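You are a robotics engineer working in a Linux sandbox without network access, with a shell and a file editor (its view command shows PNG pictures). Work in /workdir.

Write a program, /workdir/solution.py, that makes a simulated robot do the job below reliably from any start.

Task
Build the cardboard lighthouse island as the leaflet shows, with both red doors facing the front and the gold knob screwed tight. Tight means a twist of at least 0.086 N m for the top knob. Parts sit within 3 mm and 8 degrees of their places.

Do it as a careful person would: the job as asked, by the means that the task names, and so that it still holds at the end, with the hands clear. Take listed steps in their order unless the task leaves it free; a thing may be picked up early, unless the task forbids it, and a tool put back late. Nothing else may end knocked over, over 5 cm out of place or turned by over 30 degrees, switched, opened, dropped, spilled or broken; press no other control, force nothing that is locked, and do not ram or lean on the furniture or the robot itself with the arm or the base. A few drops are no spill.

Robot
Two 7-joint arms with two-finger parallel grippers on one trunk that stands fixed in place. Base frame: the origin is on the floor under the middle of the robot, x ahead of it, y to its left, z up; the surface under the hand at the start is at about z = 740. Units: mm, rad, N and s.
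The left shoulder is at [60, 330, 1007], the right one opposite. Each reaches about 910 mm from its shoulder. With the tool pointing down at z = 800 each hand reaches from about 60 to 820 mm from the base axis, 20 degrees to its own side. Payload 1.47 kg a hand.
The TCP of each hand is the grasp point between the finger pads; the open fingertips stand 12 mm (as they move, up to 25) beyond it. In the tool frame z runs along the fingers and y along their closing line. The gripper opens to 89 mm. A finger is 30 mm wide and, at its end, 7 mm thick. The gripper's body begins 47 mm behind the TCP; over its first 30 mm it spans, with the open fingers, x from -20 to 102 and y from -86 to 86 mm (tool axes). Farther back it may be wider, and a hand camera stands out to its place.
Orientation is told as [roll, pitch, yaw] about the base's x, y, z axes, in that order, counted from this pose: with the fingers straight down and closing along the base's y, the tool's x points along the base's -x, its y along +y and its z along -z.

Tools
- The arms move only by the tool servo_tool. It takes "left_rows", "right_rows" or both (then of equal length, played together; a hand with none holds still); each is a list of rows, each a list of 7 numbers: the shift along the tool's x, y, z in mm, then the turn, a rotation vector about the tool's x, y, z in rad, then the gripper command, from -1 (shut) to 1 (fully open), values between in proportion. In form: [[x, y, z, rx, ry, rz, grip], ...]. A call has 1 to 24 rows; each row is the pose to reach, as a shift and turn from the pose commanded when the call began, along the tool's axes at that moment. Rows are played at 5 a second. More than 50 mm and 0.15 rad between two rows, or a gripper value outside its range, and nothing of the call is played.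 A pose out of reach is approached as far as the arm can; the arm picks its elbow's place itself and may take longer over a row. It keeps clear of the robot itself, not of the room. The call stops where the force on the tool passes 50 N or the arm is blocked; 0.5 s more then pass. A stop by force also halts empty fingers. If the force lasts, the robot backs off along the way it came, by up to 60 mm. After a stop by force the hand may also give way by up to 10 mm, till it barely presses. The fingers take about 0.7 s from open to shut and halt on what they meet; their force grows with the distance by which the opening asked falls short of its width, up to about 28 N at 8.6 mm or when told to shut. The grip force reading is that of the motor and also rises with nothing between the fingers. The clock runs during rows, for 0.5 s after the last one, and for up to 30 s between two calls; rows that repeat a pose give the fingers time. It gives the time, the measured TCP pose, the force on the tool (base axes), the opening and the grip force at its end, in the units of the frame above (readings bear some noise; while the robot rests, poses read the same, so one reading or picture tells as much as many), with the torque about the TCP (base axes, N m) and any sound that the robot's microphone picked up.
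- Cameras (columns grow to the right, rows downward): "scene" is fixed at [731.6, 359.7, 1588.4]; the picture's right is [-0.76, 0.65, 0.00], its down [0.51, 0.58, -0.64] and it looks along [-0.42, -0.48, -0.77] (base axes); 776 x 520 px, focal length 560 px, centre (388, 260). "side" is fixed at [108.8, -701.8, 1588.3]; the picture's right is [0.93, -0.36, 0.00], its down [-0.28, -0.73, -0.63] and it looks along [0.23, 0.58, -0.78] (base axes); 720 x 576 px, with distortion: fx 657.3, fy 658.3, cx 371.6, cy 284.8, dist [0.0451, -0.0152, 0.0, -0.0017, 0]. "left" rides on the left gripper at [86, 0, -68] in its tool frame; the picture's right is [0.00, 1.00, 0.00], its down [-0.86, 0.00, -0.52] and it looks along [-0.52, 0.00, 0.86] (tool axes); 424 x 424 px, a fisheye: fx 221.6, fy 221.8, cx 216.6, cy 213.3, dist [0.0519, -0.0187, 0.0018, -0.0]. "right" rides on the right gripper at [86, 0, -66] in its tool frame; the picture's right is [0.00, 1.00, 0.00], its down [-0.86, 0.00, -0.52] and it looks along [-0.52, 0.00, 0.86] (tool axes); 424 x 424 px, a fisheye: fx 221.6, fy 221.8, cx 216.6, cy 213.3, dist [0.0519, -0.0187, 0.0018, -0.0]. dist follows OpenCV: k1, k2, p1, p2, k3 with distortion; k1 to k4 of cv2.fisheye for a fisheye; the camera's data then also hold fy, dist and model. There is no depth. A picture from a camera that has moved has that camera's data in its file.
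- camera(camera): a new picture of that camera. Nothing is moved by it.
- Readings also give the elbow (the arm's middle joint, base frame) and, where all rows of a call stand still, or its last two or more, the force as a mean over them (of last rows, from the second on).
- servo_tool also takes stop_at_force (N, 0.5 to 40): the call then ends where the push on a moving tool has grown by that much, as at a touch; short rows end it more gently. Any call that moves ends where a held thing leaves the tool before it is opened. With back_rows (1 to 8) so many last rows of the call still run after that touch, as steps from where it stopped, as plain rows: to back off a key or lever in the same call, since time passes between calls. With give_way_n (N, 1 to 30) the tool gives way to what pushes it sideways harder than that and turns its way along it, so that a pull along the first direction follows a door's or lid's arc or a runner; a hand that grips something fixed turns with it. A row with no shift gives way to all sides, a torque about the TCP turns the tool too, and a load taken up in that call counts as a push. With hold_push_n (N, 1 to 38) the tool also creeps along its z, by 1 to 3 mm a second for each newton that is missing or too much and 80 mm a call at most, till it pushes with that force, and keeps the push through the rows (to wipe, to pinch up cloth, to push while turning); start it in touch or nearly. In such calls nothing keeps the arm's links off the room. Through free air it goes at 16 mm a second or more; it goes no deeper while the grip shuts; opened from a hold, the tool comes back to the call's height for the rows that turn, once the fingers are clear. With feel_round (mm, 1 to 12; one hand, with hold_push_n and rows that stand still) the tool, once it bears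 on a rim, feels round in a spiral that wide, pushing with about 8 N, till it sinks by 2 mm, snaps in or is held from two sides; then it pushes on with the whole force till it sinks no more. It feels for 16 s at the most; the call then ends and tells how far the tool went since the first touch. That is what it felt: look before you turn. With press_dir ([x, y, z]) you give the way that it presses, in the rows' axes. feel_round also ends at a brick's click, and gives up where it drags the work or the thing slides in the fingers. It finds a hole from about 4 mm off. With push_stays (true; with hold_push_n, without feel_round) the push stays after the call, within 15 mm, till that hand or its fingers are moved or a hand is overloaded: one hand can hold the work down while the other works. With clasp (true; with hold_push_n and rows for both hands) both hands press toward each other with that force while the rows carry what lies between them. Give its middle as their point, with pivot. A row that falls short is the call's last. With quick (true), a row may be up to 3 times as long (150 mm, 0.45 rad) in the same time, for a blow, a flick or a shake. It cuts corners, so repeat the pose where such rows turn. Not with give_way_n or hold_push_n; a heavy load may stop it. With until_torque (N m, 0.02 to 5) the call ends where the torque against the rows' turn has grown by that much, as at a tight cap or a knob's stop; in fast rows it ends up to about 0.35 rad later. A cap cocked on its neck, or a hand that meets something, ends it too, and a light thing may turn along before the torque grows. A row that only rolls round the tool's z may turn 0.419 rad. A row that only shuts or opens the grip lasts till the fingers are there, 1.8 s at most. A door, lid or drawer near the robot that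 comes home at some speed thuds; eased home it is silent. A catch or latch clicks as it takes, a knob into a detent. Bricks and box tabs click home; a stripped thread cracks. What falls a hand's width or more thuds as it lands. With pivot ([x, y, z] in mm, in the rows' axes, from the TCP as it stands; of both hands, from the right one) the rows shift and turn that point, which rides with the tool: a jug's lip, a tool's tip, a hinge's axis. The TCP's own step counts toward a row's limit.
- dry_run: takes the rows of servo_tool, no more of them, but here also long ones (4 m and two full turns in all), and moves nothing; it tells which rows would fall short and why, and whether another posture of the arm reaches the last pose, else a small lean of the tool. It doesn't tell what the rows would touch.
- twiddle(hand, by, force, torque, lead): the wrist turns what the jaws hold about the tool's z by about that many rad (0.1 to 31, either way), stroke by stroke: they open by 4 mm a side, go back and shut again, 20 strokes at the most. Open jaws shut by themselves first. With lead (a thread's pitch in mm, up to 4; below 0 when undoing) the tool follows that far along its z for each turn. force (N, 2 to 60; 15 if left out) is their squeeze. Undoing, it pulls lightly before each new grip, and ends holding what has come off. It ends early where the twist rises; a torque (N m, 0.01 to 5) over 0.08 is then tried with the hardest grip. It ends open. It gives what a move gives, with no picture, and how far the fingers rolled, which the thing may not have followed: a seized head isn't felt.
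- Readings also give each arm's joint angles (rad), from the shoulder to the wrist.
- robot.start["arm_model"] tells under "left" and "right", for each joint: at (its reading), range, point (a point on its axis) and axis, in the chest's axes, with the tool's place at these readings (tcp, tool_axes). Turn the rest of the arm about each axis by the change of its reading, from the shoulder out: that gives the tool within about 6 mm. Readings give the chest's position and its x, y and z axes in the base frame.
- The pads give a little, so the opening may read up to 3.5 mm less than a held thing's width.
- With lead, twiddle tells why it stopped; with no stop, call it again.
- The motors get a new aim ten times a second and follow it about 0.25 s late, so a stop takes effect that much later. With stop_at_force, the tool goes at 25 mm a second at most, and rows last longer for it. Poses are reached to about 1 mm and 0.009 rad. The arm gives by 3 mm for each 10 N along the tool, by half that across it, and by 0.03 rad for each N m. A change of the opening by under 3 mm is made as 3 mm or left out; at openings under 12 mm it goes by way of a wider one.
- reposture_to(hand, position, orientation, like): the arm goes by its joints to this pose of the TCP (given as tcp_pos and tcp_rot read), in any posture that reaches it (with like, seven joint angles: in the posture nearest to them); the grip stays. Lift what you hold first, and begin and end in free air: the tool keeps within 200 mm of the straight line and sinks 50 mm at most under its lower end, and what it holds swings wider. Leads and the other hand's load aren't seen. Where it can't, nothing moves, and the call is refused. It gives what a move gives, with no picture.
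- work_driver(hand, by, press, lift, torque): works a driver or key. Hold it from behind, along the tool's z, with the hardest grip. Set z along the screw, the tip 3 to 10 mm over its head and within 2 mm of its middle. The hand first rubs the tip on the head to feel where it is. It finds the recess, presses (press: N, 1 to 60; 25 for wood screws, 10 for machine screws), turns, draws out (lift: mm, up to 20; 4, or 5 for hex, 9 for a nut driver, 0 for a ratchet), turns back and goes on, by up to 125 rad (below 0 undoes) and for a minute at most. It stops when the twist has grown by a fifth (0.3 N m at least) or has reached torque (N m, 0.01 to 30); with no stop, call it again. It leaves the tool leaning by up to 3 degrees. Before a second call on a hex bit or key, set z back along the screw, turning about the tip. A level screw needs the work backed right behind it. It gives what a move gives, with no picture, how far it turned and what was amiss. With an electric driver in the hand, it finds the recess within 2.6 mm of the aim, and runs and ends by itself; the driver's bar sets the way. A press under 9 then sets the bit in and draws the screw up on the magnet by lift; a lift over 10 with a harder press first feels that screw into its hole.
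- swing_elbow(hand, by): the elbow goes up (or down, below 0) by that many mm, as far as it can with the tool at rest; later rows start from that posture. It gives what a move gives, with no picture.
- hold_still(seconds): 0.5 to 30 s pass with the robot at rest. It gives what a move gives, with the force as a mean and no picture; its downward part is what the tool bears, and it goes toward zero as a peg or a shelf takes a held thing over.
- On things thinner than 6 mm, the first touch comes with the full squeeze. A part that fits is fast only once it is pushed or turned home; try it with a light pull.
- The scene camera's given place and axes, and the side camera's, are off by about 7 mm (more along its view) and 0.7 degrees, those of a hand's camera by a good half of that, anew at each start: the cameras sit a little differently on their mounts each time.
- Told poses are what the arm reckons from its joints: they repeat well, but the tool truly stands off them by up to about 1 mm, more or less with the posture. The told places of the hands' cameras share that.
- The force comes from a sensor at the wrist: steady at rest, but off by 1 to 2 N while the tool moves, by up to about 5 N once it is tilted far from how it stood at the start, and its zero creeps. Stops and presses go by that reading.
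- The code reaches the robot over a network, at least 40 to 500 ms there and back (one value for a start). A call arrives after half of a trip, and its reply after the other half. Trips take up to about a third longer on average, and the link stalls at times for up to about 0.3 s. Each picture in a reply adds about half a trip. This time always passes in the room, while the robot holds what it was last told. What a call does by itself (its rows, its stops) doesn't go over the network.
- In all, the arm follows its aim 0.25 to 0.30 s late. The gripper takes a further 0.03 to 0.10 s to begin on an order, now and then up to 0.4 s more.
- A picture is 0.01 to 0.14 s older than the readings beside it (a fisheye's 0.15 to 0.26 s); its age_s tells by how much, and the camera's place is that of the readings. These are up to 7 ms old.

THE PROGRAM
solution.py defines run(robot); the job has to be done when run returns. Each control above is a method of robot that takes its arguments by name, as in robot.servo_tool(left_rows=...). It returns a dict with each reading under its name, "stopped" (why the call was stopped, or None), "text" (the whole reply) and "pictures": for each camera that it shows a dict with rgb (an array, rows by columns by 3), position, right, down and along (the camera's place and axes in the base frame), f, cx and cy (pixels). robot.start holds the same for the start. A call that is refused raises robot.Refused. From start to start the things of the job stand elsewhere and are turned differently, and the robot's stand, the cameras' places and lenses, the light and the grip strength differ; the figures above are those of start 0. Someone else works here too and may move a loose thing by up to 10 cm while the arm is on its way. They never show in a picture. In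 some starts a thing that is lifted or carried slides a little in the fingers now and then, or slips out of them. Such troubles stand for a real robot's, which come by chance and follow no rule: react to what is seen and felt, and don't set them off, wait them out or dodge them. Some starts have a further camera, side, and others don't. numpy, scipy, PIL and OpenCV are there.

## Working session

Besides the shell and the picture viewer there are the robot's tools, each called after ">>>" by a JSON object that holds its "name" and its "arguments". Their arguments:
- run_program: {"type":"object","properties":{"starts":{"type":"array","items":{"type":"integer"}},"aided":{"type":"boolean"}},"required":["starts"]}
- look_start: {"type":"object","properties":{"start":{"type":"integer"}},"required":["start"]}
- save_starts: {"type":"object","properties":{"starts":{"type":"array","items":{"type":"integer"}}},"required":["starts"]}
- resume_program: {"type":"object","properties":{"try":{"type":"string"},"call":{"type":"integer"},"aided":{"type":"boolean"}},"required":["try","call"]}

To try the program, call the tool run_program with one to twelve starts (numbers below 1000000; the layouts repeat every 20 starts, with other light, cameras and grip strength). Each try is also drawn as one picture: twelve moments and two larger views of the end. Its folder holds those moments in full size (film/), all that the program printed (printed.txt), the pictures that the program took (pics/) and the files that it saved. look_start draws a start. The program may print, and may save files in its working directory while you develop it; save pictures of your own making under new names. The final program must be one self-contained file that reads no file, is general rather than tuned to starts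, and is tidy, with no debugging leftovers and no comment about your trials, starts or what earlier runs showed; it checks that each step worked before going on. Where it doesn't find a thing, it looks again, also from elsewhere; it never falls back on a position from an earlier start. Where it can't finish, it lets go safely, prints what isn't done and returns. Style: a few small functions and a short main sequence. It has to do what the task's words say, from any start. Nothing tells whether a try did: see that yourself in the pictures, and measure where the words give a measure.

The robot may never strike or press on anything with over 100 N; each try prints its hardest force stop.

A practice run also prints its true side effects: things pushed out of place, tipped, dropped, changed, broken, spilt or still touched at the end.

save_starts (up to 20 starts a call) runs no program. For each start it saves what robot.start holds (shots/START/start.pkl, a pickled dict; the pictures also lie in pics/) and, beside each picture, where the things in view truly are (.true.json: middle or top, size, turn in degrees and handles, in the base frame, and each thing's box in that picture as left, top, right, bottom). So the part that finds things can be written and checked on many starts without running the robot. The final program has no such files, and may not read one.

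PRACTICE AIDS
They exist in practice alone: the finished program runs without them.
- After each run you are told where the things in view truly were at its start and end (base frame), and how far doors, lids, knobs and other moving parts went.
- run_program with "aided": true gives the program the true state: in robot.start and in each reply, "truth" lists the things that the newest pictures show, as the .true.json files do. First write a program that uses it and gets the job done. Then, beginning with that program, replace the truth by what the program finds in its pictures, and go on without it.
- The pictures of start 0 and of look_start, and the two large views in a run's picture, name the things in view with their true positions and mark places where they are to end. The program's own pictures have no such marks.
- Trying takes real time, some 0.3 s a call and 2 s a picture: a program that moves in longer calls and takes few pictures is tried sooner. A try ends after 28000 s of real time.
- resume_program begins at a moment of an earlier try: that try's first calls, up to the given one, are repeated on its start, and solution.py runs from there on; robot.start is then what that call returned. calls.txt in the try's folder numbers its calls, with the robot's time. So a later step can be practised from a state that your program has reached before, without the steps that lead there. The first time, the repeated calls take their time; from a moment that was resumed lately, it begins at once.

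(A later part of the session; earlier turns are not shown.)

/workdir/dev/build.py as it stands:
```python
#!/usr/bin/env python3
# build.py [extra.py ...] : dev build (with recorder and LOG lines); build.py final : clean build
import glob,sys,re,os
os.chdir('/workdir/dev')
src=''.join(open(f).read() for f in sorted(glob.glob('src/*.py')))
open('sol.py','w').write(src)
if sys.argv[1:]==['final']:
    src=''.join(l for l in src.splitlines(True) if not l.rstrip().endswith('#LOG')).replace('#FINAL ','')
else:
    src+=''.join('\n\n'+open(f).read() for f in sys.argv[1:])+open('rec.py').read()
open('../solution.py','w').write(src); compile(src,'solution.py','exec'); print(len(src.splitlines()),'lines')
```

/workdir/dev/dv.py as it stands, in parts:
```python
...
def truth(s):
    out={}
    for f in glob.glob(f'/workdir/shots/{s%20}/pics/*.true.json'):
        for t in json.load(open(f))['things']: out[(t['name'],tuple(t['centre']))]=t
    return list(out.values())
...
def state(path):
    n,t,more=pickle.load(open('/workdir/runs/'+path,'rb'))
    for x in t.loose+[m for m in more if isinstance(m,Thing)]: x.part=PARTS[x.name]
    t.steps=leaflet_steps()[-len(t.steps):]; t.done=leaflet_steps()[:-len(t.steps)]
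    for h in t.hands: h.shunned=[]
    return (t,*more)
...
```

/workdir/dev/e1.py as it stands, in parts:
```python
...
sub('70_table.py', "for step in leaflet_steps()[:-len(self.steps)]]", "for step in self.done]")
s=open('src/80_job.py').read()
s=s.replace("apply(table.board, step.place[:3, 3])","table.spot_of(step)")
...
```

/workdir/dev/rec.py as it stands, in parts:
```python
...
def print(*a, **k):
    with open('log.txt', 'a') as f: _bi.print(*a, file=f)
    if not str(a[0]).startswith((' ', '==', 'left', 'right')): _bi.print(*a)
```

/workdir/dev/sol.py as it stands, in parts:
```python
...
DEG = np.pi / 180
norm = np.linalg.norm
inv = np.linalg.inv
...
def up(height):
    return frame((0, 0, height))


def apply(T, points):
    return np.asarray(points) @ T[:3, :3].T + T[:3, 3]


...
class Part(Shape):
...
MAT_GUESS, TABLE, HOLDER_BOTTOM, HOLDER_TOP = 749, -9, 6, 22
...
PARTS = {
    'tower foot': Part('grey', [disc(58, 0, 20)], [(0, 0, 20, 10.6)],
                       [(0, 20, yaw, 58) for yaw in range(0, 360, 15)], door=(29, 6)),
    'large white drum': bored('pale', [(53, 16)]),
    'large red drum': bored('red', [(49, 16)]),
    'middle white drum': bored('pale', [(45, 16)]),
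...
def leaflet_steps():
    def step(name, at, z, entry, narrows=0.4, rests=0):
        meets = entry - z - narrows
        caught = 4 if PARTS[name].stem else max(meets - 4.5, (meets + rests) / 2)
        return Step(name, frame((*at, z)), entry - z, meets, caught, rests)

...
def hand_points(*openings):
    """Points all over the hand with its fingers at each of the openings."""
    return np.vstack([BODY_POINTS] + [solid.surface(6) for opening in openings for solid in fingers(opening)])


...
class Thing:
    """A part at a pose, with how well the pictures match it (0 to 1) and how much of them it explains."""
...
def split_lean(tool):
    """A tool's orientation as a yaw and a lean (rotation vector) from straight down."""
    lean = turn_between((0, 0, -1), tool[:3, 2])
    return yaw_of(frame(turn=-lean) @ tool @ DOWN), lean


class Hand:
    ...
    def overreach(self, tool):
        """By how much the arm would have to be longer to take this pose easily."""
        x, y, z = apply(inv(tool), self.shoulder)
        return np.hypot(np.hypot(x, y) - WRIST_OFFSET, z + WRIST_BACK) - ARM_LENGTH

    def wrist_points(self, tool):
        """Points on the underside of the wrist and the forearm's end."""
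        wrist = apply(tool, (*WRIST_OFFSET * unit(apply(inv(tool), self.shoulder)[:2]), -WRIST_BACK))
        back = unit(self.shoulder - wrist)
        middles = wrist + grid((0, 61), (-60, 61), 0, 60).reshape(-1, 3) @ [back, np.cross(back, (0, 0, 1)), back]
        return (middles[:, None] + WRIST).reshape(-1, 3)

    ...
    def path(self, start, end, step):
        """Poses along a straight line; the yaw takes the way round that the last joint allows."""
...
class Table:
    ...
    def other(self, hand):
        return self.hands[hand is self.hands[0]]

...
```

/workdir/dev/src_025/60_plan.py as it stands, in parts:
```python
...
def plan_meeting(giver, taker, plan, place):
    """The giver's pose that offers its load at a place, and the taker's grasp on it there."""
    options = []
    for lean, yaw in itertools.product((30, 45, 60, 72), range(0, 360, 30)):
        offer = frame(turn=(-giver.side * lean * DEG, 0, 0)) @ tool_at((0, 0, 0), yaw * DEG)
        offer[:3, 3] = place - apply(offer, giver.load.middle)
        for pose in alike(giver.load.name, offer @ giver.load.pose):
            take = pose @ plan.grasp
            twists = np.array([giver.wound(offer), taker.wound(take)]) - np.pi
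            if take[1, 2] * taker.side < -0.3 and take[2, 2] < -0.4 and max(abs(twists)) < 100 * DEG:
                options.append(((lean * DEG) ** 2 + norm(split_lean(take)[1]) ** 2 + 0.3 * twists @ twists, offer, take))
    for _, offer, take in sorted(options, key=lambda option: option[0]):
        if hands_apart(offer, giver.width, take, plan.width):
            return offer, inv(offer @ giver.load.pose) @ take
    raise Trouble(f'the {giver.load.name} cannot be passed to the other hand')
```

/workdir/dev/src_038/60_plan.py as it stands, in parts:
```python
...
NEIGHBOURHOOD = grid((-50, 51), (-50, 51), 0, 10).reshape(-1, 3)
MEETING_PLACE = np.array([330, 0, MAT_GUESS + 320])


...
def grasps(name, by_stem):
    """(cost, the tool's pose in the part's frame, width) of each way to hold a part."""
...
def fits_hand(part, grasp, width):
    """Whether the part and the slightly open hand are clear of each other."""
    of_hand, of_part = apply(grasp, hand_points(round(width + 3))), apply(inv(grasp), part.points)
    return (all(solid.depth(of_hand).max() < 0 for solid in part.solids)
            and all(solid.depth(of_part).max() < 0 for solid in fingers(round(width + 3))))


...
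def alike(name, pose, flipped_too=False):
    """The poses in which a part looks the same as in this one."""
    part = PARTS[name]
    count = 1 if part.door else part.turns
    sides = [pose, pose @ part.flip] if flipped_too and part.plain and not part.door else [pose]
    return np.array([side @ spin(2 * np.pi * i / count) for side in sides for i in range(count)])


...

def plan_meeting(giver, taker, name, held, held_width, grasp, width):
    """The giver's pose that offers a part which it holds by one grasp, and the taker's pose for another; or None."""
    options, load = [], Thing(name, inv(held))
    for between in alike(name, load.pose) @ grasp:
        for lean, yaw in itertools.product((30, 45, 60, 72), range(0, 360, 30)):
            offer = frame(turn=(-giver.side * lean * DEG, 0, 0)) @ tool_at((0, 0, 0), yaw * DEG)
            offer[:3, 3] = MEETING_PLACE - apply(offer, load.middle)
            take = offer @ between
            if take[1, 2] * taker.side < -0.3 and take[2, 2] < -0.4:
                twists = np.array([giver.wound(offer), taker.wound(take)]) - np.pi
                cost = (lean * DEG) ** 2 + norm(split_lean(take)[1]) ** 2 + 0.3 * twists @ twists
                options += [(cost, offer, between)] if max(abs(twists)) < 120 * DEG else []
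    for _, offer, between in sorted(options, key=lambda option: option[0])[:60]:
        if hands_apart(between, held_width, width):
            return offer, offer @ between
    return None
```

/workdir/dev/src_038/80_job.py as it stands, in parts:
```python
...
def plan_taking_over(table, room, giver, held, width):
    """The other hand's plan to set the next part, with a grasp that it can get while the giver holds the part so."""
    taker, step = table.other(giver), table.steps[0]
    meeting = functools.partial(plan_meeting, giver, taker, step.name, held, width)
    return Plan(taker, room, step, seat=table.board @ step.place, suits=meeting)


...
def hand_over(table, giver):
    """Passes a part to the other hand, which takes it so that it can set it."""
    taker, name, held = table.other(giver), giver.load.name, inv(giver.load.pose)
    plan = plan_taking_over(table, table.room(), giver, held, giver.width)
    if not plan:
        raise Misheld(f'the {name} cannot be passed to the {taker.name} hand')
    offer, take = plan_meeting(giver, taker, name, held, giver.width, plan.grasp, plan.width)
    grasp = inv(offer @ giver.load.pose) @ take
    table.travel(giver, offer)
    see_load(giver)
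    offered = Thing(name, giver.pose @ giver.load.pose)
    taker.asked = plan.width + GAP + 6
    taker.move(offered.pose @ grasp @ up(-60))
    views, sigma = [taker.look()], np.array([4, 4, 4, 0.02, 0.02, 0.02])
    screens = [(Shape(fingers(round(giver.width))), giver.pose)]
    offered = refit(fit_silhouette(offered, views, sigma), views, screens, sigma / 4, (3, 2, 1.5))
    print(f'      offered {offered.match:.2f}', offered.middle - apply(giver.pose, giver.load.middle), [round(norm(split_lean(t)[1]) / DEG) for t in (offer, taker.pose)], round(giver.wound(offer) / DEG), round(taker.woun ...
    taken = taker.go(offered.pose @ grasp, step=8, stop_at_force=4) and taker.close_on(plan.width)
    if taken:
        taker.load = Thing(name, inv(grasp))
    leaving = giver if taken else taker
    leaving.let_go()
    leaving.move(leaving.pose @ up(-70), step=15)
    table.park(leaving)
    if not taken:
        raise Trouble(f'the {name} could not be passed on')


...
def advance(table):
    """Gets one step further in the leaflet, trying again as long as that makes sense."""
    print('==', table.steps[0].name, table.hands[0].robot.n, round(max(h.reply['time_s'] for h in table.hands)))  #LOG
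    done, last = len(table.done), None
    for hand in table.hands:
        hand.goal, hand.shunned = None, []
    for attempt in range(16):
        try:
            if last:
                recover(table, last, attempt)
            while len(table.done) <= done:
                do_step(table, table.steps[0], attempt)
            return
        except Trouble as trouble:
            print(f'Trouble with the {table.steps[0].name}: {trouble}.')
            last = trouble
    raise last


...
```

View /tmp/ends_a.png

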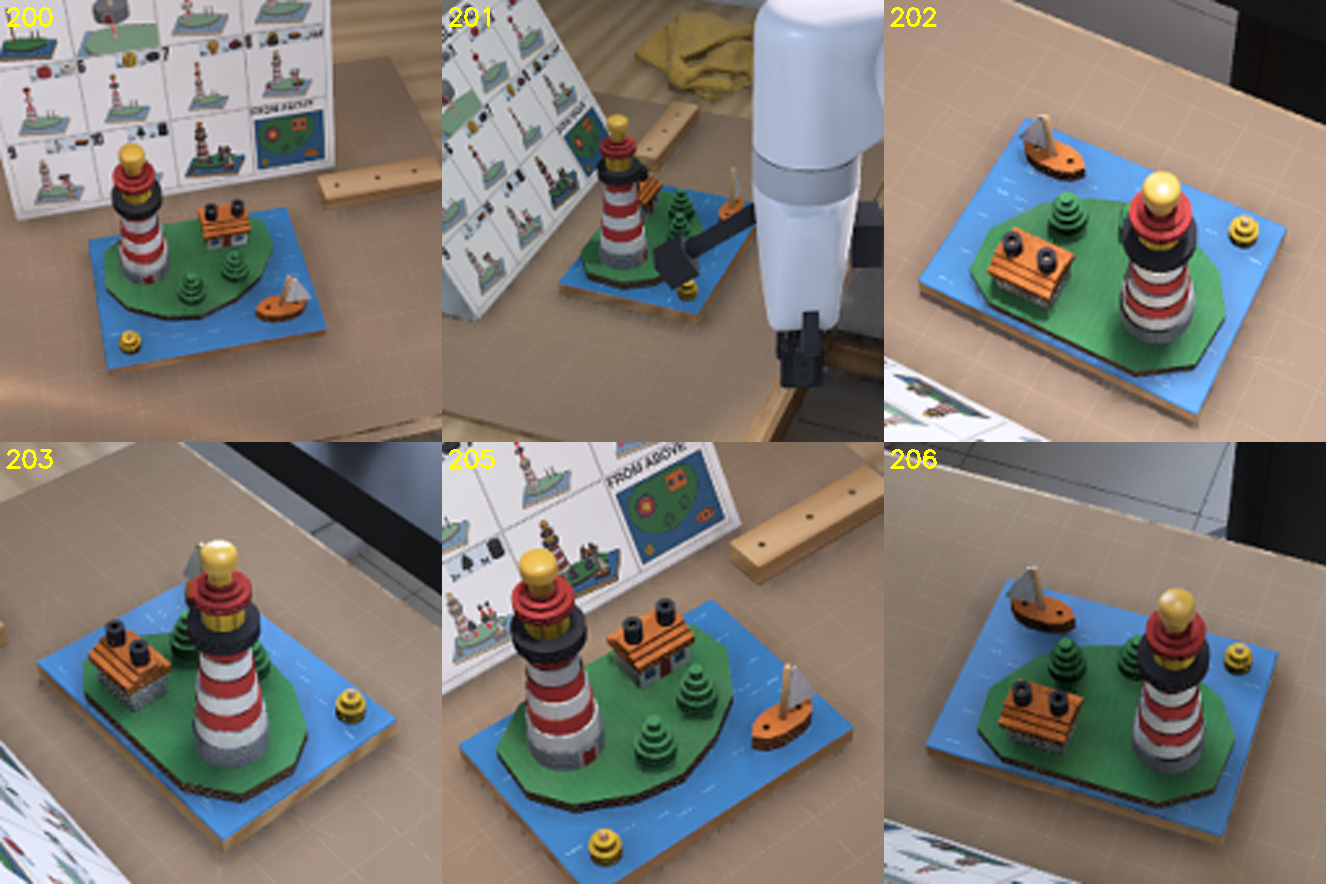

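View /tmp/ends_b.png

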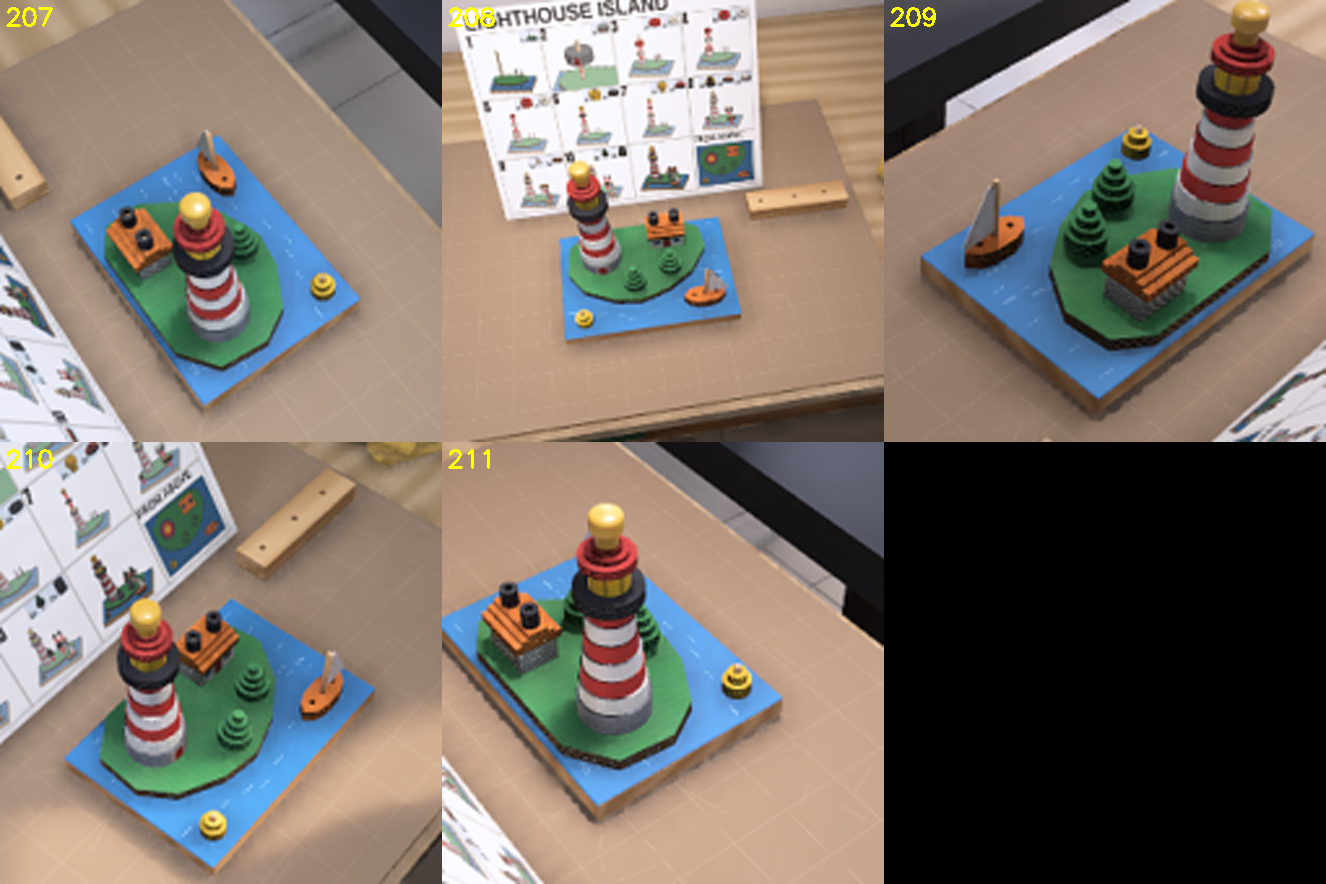

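```bash
cd /workdir; cat > dev/sh.py <<'E'
import sys,cv2,numpy as np
n=int(sys.argv[2]); ims=[]
for f in sys.argv[3:]:
    im=cv2.imread(f); cv2.putText(im,f.split('/')[1][-3:]+' '+f.split('/')[-1][:-4],(5,20),0,.6,(0,255,255),2); ims.append(im)
while len(ims)%n: ims.append(ims[0]*0)
cv2.imwrite(sys.argv[1],np.vstack([np.hstack(ims[i:i+n]) for i in range(0,len(ims),n)]))
E
python3 dev/sh.py /tmp/a.png 3 $(ls runs/039_start203/pics/*.png | tail -3) $(ls runs/039_start211/pics/*.png | tail -3)
P=runs/039_start204/pics; python3 dev/sh.py /tmp/b.png 4 $P/{483_right,496_right,506_right,528_right,550_right,572_right,593_right,616_right,643_left,670_left,697_left,724_left,751_left,779_left,786_left,788_right}.png; sed -n 715,760p runs/039_start204/calls.txt | tr '\n' ';'
```

```text
715 1851.1 s reposture_to;716 1854.0 s servo_tool;717 1854.2 s camera;718 1858.2 s servo_tool;719 1859.9 s servo_tool;720 1861.1 s servo_tool;721 1862.8 s servo_tool;722 1868.3 s servo_tool;723 1869.4 s servo_tool;724 1869.5 s camera;725 1872.9 s servo_tool;726 1873.0 s camera;727 1876.5 s servo_tool;728 1878.3 s servo_tool;729 1879.6 s servo_tool;730 1881.4 s servo_tool;731 1883.0 s servo_tool;732 1885.3 s reposture_to;733 1887.0 s servo_tool;734 1888.8 s servo_tool;735 1890.5 s reposture_to;736 1892.8 s servo_tool;737 1896.0 s reposture_to;738 1898.3 s servo_tool;739 1898.4 s camera;740 1902.6 s servo_tool;741 1902.8 s camera;742 1907.0 s servo_tool;743 1907.1 s camera;744 1910.3 s servo_tool;745 1915.5 s reposture_to;746 1918.1 s servo_tool;747 1918.2 s camera;748 1920.9 s servo_tool;749 1924.2 s reposture_to;750 1926.2 s servo_tool;751 1929.4 s reposture_to;752 1931.1 s servo_tool;753 1931.2 s camera;754 1933.0 s servo_tool;755 1934.9 s reposture_to;756 1936.6 s servo_tool;757 1936.7 s camera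;758 1941.1 s servo_tool;759 1941.3 s camera;760 1943.1 s servo_tool;
```

View /tmp/a.png

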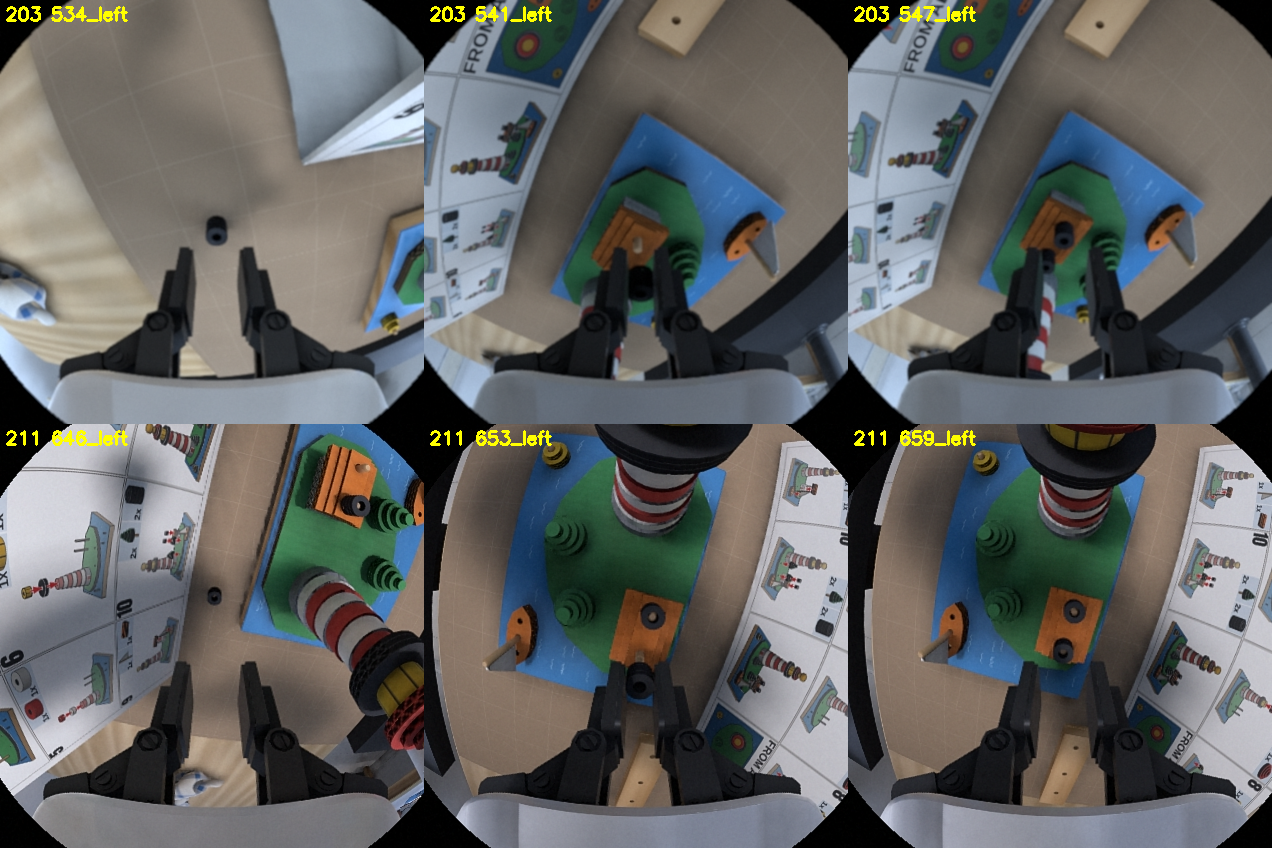

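View /tmp/b.png

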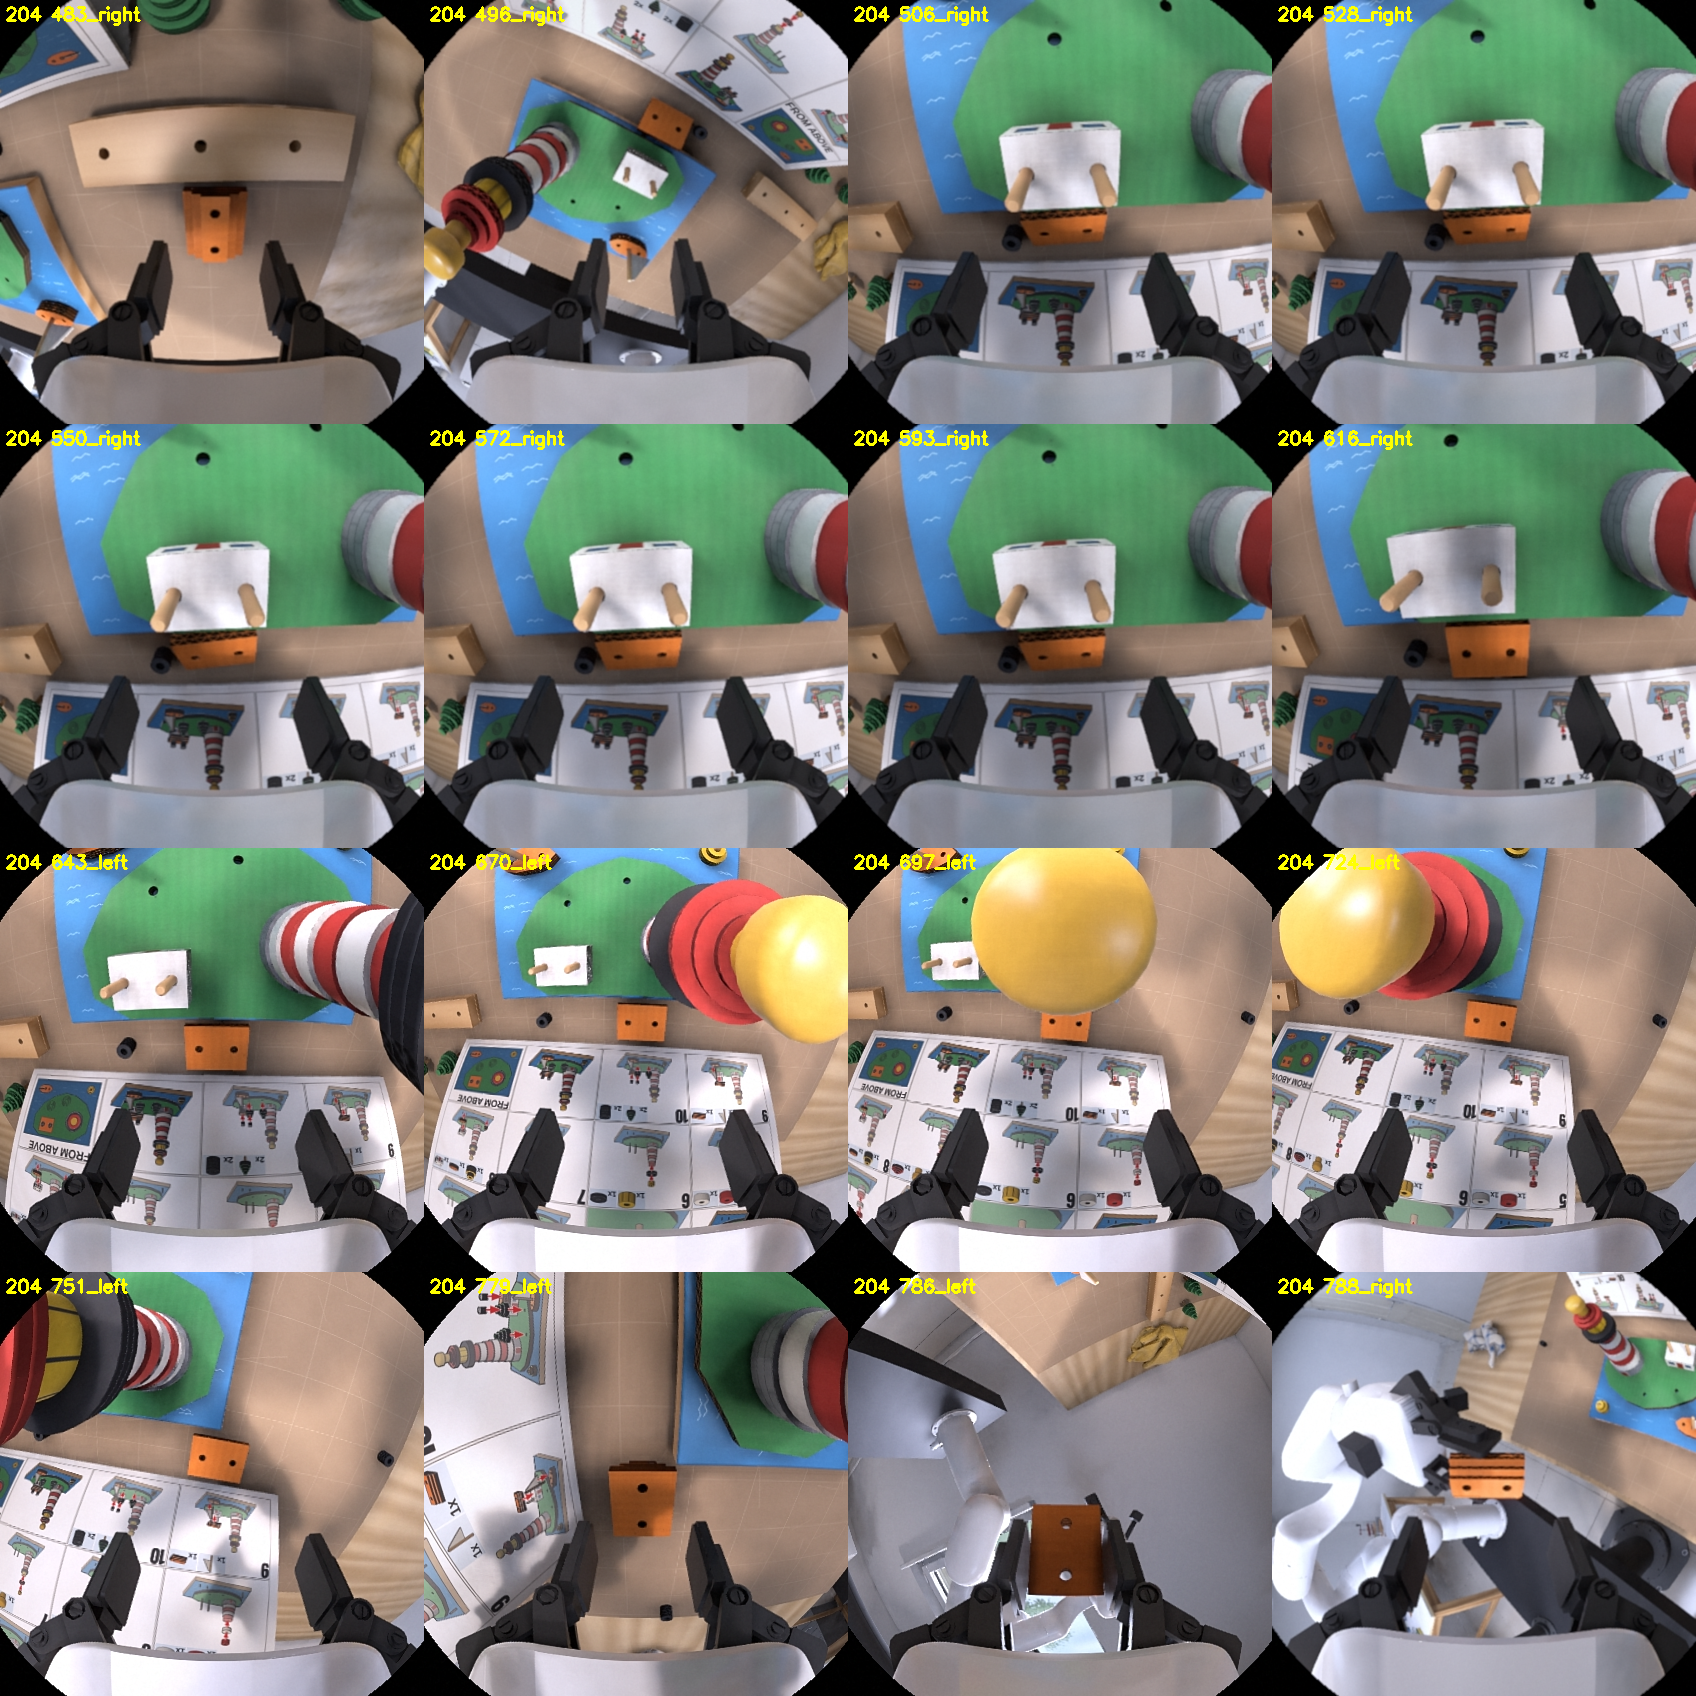

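```bash
cd /workdir/runs; for d in 02[4-9]_* 03[0-3]_* 039_*; do f=$d/log.txt; [ -f $f ] || f=$d/printed.txt; if ! grep -q "DROP\|SLIDE" $f; then s=$(grep -h "slipped out\|lies wrongly\|keeps sliding\|doesn't go on" $f | sed 's/Trouble with the [a-z ]*: the //' | tr '\n' '|' | cut -c1-230); [ -n "$s" ] && echo "$d $s"; fi; done; ls -d 02[4-9]_* 03[0-3]_* 039_* | wc -l; sed -n 438,456p 039_start204/calls.txt | tr '\n' ';'; cat ../dev/faults.py | head -70
```

```text
025_start45 middle white drum doesn't go on.|fir tree slipped out.|
025_start53 sail slipped out.|
028_start80 gallery disc slipped out.|
028_start81 chimney pot slipped out.|
032_start101 large red drum slipped out.|
032_start102 middle white drum slipped out.|
032_start103 cottage roof slipped out.|cottage roof doesn't go on.|
032_start104 sail doesn't go on.|
032_start105 large white drum slipped out.|cottage roof slipped out.|
033_start109 large white drum slipped out.|gallery disc slipped out.|
033_start111 fir tree slipped out.|chimney pot slipped out.|
033_start112 fir tree slipped out.|
033_start113 sail doesn't go on.|
033_start114 boat slipped out.|cottage slipped out.|
039_start204 cottage roof slipped out.|cottage roof slipped out.|
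039_start209 tower roof slipped out.|
039_start211 cottage roof doesn't go on.|
73
438 1101.6 s reposture_to;439 1103.2 s servo_tool;440 1106.2 s reposture_to;441 1108.3 s servo_tool;442 1108.5 s camera;443 1112.7 s servo_tool;444 1112.8 s camera;445 1117.0 s servo_tool;446 1117.1 s camera;447 1128.9 s servo_tool;448 1132.4 s servo_tool;449 1132.5 s camera;450 1137.3 s servo_tool;451 1137.4 s camera;452 1141.2 s servo_tool;453 1141.4 s camera;454 1147.2 s servo_tool;455 1150.6 s servo_tool;456 1153.9 s servo_tool;FAULTS = {(430.3, 168.9, 1022.7, 443.9, -132.1, 1008.1): {16: ('drop', 0.5), 18: ('drop', 0.6)}, (431.1, 166.8, 1000.8, 420.6, -193.9, 1071.1): {14: ('drop', 0.2), 19: ('drop', 0.95)}, (412.1, 339.8, 1073.9, 447.9, -117.0, 1023.4): {14: ('slide', 0, 2, -10), 17: ('slide', 0, 1, -16)}, (453.7, 262.8, 1020.4, 444.1, -129.8, 1016.7): {14: ('drop', 0.6), 11: ('drop', 0.9)}, (405.6, 222.6, 1099.5, 435.9, -155.6, 1012.5): {14: ('drop', 0.4), 17: ('drop', 0.7)}, (459.4, 52.6, 975.3, 394.1, -242.1, 1095.2): {14: ('drop', 0.75), 17: ('drop', 0.9)}, (388.6, 251.5, 1105.6, 437.6, -150.3, 1069.8): {14: ('drop', 0.85), 17: ('drop', 0.95)}, (426.2, 180.4, 1012.3, 412.3, -210.0, 1072.6): {13: ('drop', 0.8), 15: ('drop', 0.8), 10: ('drop', 0.9)}}
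_reach, _grip, _do, _used = Table.reach, grip, do_step, set()
def _fault(table, kind):
    st = table.hands[0].robot.start; k = len(table.done)
    f = FAULTS.get(tuple(st['left_tcp_pos'] + st['right_tcp_pos']), {}).get(k)
    if f and f[0] == kind and k not in _used:
        _used.add(k); return f[1:]
def _dropping(self, hand, goal):
    f = hand.load and _fault(self, 'drop')
    if f:
        poses = [hand.pose]
        for w in self.way(hand, goal): poses += hand.path(poses[-1], w, 45)
        k = int(f[0] * len(poses)) + 1; poses = (poses + poses[-1:] * 3)[1:k + 3]
        while len(poses) > 20:
            hand.play(poses[:8]); poses = poses[8:]
        rows = [[*map(float, T[:3, 3]), *map(float, turn_of(T)), float(2 * (hand.asked + (9 if i >= len(poses) - 4 else 0)) / OPEN - 1)] for i, T in enumerate(inv(hand.pose) @ p for p in poses)]
        hand.order('servo_tool', **{hand.name + '_rows': rows})
        print('   DROP', hand.load.name, hand.pose[:3, 3], 'board', self.board[:3, 3], hand.reply['stopped'])
        hand.set_fingers(hand.asked); hand.check_load()
    return _reach(self, hand, goal)
Table.reach = _dropping
def grip(table, plan, thing, lift=24):
    f = _fault(table, 'slide')
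    if not f: return _grip(table, plan, thing, lift)
    pads = frame((0, 0, fingertip(plan.width) - 10))
    err = pads @ frame((f[0], 0, -f[1]), (0, f[2] * DEG, 0)) @ inv(pads)
    rise = max(table.room(without=thing).rise(plan.hand, plan.take @ err, hand_points(round(plan.width), round(plan.width + GAP)))[0], 0)
    err = inv(plan.take) @ up(rise) @ plan.take @ err
    plan.take, plan.grasp = plan.take @ err, plan.grasp @ err
    print('   SLIDE', thing.name, f, round(rise, 1))
    _grip(table, plan, thing, lift)
    plan.hand.load.pose = err @ plan.hand.load.pose
def do_step(table, step, attempt):
    f = _fault(table, 'swing')
    if not f: return _do(table, step, attempt)
    print('   SWUNG BOAT')
    try: _do(table, step._replace(place=step.place @ frame((0, -16, 0), (0, 0, f[0] * DEG)) @ frame((0, 16, 0))), attempt)
    except Trouble: _used.discard(len(table.done)); raise
```

```bash
cd /workdir/dev; python3 - <<'E'
def sub(f,a,b):
    s=open(f).read(); assert s.count(a)==1,(f,a,s.count(a)); open(f,'w').write(s.replace(a,b))
sub('src/60_plan.py','''MEETING_PLACE = np.array([330, 0, MAT_GUESS + 320])
''','')
sub('src/60_plan.py','''def plan_meeting(giver, taker, name, held, held_width, grasp, width):
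    """The giver's pose that offers a part which it holds by one grasp, and the taker's pose for another; or None."""
    options, load = [], Thing(name, inv(held))
    for between in alike(name, load.pose) @ grasp:
''','''def plan_meeting(table, giver, held, held_width, grasp, width):
    """The giver's pose that offers the next part, held by one grasp, and the taker's pose for another; or None.

    The hands meet above the tower's height, well in from the table's edge."""
    options, taker, load = [], table.other(giver), Thing(table.steps[0].name, inv(held))
    place = table.site[:3, 3] * (1, 0, 1) + (-85, 0, 320)
    for between in alike(load.name, load.pose) @ grasp:
''')
sub('src/60_plan.py','MEETING_PLACE - apply','place - apply')
sub('src/60_plan.py','''take[2, 2] < -0.4:''','''take[2, 2] < -0.4 and taker.overreach(take @ up(-70)) < 0:''')
sub('src/80_job.py','''functools.partial(plan_meeting, giver, taker, step.name, held, width)''','''functools.partial(plan_meeting, table, giver, held, width)''')
sub('src/80_job.py','''plan_meeting(giver, taker, name, held, giver.width, plan.grasp, plan.width)''','''plan_meeting(table, giver, held, giver.width, plan.grasp, plan.width)''')
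sub('src/80_job.py','for attempt in range(16):','for attempt in range(24):')
E
python3 build.py; cat > t59.py <<'E'
from dv import *
import random
t,=state('037_start113/state_4.pkl'); site=t.site.copy(); allsteps=leaflet_steps()
for name,by_stem in ('fir tree',True),('sail',True),('cottage roof',False),('tower roof',False),('buoy',False):
    t.steps=[s for s in allsteps if s.name==name]; part=PARTS[name]
    random.seed(1)
    G=[g for g in grasps(name,by_stem) if g[0]<2.5 and (by_stem or g[1][2,2]>0.3) and fits_hand(part,g[1],g[2])] if by_stem else None
    if not by_stem:
        G=[(c,part.flip@g,w) for c,g,w in grasps(name,False) if c<1.5 and g[2,2]<-.7]
    T=[g for g in grasps(name,False) if g[0]<1.5 and g[1][2,2]<-.7]
    pairs=[(random.choice(G),random.choice(T),random.randrange(2)) for _ in range(24)]
    for bx in 417,517,617:
        ok=0; worst=-999; over=-999; leans=[]
        for g,k,side in pairs:
            t.site=site.copy(); t.site[0,3]=bx; giver=t.hands[side]; taker=t.other(giver)
            m=plan_meeting(t,giver,g[1],g[2],k[1],k[2])
            if m:
                ok+=1; leans.append(norm(split_lean(m[1])[1])/DEG); over=max(over,giver.overreach(m[0]),giver.overreach(m[0]@up(-70)),taker.overreach(m[1]))
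                for h,tool,w in (giver,m[0],g[2]),(taker,m[1],k[2]):
                    p=np.vstack([apply(tool,hand_points(round(w+16))),h.wrist_points(tool)])
                    near=abs(p[:,0]-bx-30)<45
                    if near.any(): worst=max(worst,749+235-p[near,2].min())
        print(name,bx,ok,'of',len(pairs),'tower',round(worst),'over',round(over),'lean',round(np.mean(leans)),flush=True)
E
time python3 t59.py
```

```text
1946 lines
fir tree 417 24 of 24 tower -9 over -201 lean 52
fir tree 517 24 of 24 tower -9 over -124 lean 52
fir tree 617 24 of 24 tower -9 over -40 lean 55
sail 417 16 of 24 tower -18 over -199 lean 56
sail 517 16 of 24 tower -18 over -116 lean 56
sail 617 16 of 24 tower -18 over -42 lean 58
cottage roof 417 3 of 24 tower -54 over -338 lean 60
cottage roof 517 3 of 24 tower -54 over -255 lean 60
cottage roof 617 3 of 24 tower -54 over -165 lean 60
tower roof 417 3 of 24 tower -51 over -337 lean 63
tower roof 517 3 of 24 tower -51 over -252 lean 63
tower roof 617 4 of 24 tower -51 over -102 lean 61
buoy 417 2 of 24 tower -92 over -369 lean 59
buoy 517 2 of 24 tower -92 over -291 lean 59
buoy 617 2 of 24 tower -92 over -200 lean 59
real	0m12.718s
user	0m13.960s
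sys	0m1.536s
```

```bash
cd /workdir/dev; cat mkfaults.py fa.txt; python3 - <<'E'
import sys; sys.path.insert(0,'/workdir/dev')
from dv import *
for s in range(20):
    T=truth(s); print(s,[(t['name'],t['centre']) for t in T if t['name']=='fir tree'][:2])
E
cd ../runs; for f in 03[23]_*/log.txt 02[89]_*/log.txt; do echo "$f $(grep -m1 calibration $f | grep -o '\[[^]]*\] *\[[^]]*\]$' | cut -d']' -f1) $(grep -c 'plan hand_over' $f) $(grep -c 'plan set_down' $f)"; done
```

```text
import pickle,sys
# index: 10 knob 11 buoy 12 boat 13 cottage 14 sail 15 cottage roof 16,17 trees 18,19 pots
F=eval(open(sys.argv[1]).read())
out={}
for s,f in F.items():
    st=pickle.load(open(f'/workdir/shots/{s}/start.pkl','rb')); out[tuple(st['left_tcp_pos']+st['right_tcp_pos'])]=f
assert len(out)==len(F)
open('faults.py','w').write('FAULTS = '+repr(out)+'''
_reach, _grip, _do, _used = Table.reach, grip, do_step, set()
def _fault(table, kind):
    st = table.hands[0].robot.start; k = len(table.done)
    f = FAULTS.get(tuple(st['left_tcp_pos'] + st['right_tcp_pos']), {}).get(k)
    if f and f[0] == kind and k not in _used:
        _used.add(k); return f[1:]
def _dropping(self, hand, goal):
    f = hand.load and _fault(self, 'drop')
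    if f:
        poses = [hand.pose]
        for w in self.way(hand, goal): poses += hand.path(poses[-1], w, 45)
        k = int(f[0] * len(poses)) + 1; poses = (poses + poses[-1:] * 3)[1:k + 3]
        while len(poses) > 20:
            hand.play(poses[:8]); poses = poses[8:]
        rows = [[*map(float, T[:3, 3]), *map(float, turn_of(T)), float(2 * (hand.asked + (9 if i >= len(poses) - 4 else 0)) / OPEN - 1)] for i, T in enumerate(inv(hand.pose) @ p for p in poses)]
        hand.order('servo_tool', **{hand.name + '_rows': rows})
        print('   DROP', hand.load.name, hand.pose[:3, 3], 'board', self.board[:3, 3], hand.reply['stopped'])
        hand.set_fingers(hand.asked); hand.check_load()
    return _reach(self, hand, goal)
Table.reach = _dropping
def grip(table, plan, thing, lift=24):
    f = _fault(table, 'slide')
    if not f: return _grip(table, plan, thing, lift)
    pads = frame((0, 0, fingertip(plan.width) - 10))
    err = pads @ frame((f[0], 0, -f[1]), (0, f[2] * DEG, 0)) @ inv(pads)
    rise = max(table.room(without=thing).rise(plan.hand, plan.take @ err, hand_points(round(plan.width), round(plan.width + GAP)))[0], 0)
    err = inv(plan.take) @ up(rise) @ plan.take @ err
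    plan.take, plan.grasp = plan.take @ err, plan.grasp @ err
    print('   SLIDE', thing.name, f, round(rise, 1))
    _grip(table, plan, thing, lift)
    plan.hand.load.pose = err @ plan.hand.load.pose
def do_step(table, step, attempt):
    f = _fault(table, 'swing')
    if not f: return _do(table, step, attempt)
    print('   SWUNG BOAT')
    try: _do(table, step._replace(place=step.place @ frame((0, -16, 0), (0, 0, f[0] * DEG)) @ frame((0, 16, 0))), attempt)
    except Trouble: _used.discard(len(table.done)); raise
''')
{113:{16:('drop',.5),18:('drop',.6)},
 120:{14:('drop',.2),19:('drop',.95)},
 122:{14:('slide',0,2,-10),17:('slide',0,1,-16)},
 124:{14:('drop',.6),11:('drop',.9)},
 127:{14:('drop',.4),17:('drop',.7)},
 129:{14:('drop',.75),17:('drop',.9)},
 136:{14:('drop',.85),17:('drop',.95)},
 138:{13:('drop',.8),15:('drop',.8),10:('drop',.9)}}
0 [('fir tree', [525.0, -300.0, 783.0]), ('fir tree', [609.0, -406.0, 777.0])]
1 [('fir tree', [794.0, -354.0, 777.0]), ('fir tree', [799.0, -430.0, 777.0])]
2 [('fir tree', [625.0, -200.0, 783.0]), ('fir tree', [370.0, -284.0, 777.0])]
3 [('fir tree', [481.0, -201.0, 765.0]), ('fir tree', [465.0, -418.0, 768.0])]
4 [('fir tree', [699.0, -246.0, 777.0]), ('fir tree', [717.0, -341.0, 777.0])]
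5 [('fir tree', [220.0, -211.0, 777.0]), ('fir tree', [337.0, -522.0, 756.0])]
6 [('fir tree', [497.0, -288.0, 777.0]), ('fir tree', [812.0, -376.0, 777.0])]
7 [('fir tree', [539.0, -297.0, 777.0]), ('fir tree', [625.0, -305.0, 783.0])]
8 [('fir tree', [577.0, -164.0, 777.0]), ('fir tree', [433.0, -272.0, 777.0])]
9 [('fir tree', [575.0, -350.0, 783.0]), ('fir tree', [307.0, -454.0, 777.0])]
10 [('fir tree', [477.0, -290.0, 767.0]), ('fir tree', [587.0, -381.0, 777.0])]
11 [('fir tree', [584.0, -34.0, 765.0]), ('fir tree', [529.0, -371.0, 756.0])]
12 [('fir tree', [555.0, -376.0, 765.0]), ('fir tree', [367.0, -497.0, 777.0])]
13 [('fir tree', [604.0, -221.0, 765.0]), ('fir tree', [478.0, -421.0, 777.0])]
14 [('fir tree', [675.0, -250.0, 783.0]), ('fir tree', [626.0, -352.0, 777.0])]
15 [('fir tree', [657.0, -153.0, 766.0]), ('fir tree', [498.0, -265.0, 777.0])]
16 [('fir tree', [638.0, -219.0, 777.0]), ('fir tree', [732.0, -377.0, 777.0])]
17 [('fir tree', [625.0, -200.0, 783.0]), ('fir tree', [689.0, -298.0, 777.0])]
18 [('fir tree', [675.0, -300.0, 783.0]), ('fir tree', [751.0, -469.0, 768.0])]
19 [('fir tree', [625.0, -200.0, 783.0]), ('fir tree', [476.0, -314.0, 777.0])]
032_start100/log.txt [ 414.41 -103.67  748.54 0 0
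032_start101/log.txt [ 614.97 -106.24  748.9  0 0
032_start102/log.txt [514.68  -4.43 749.17 0 0
032_start103/log.txt [464.85 -55.3  748.9  3 0
032_start104/log.txt [514.8   -4.97 749.17 3 0
032_start105/log.txt [ 415.16 -104.73  748.71 1 0
032_start106/log.txt [615.04 -54.7  749.01 0 0
032_start107/log.txt [514.76 -54.26 749.15 0 0
033_start108/log.txt [464.45  -4.66 748.77 0 0
033_start109/log.txt [ 465.06 -155.15  748.88 0 0
033_start110/log.txt [ 414.75 -105.38  748.93 1 0
033_start111/log.txt [465.37  45.28 748.74 4 0
033_start112/log.txt [ 515.61 -155.4   748.92 2 0
033_start113/log.txt [ 464.53 -104.84  749.02 3 0
033_start114/log.txt [565.  -54.2 749.3 0 0
033_start115/log.txt [564.6   -5.43 749.14 0 0
028_start80/log.txt [ 414.77 -104.68  748.68 0 0
028_start81/log.txt [ 614.84 -104.57  748.86 0 0
028_start86/log.txt [615.16 -54.38 748.86 0 0
028_start93/log.txt [ 464.87 -104.73  748.63 1 0
028_start95/log.txt [564.34  -4.89 748.62 0 1
028_start97/log.txt [514.43  -4.8  748.95 0 0
028_start98/log.txt [ 564.97 -104.51  749.47 0 0
028_start99/log.txt [515.19  -5.52 749.03 0 0
029_start63/log.txt [465.24 -54.56 748.76 1 0
029_start64/log.txt [514.57  -5.53 749.41 3 1
029_start67/log.txt [514.38 -54.   749.15 3 8
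029_start68/log.txt [464.87  -4.7  748.97 0 1
029_start71/log.txt [464.75  45.09 748.88 3 0
029_start77/log.txt [515.03  -5.05 748.95 0 0
029_start97/log.txt [514.39  -4.55 749.07 0 0
029_start98/log.txt [ 565.07 -104.6   749.79 9 0
```

>>> {"name": "save_starts", "arguments": {"starts": [214,216,221,226]}}

```text
shots/214: start.pkl, pics/000_scene.true.json, pics/000_right.true.json, pics/000_left.true.json, pics/000_side.true.json
shots/216: start.pkl, pics/000_scene.true.json, pics/000_right.true.json, pics/000_left.true.json, pics/000_side.true.json
shots/221: start.pkl, pics/000_scene.true.json, pics/000_right.true.json, pics/000_left.true.json, pics/000_side.true.json
shots/226: start.pkl, pics/000_scene.true.json, pics/000_right.true.json, pics/000_left.true.json, pics/000_side.true.json
```

```bash
cd /workdir/dev; cat > fa.txt <<'E'
{214:{15:('drop',.5),17:('drop',.4)},
 216:{14:('drop',.3),16:('drop',.3)},
 221:{14:('drop',.5),16:('drop',.5)},
 226:{15:('drop',.6),17:('drop',.5)}}
E
python3 mkfaults.py fa.txt; python3 build.py faults.py; cp -r src src_040
```

```text
1986 lines
```

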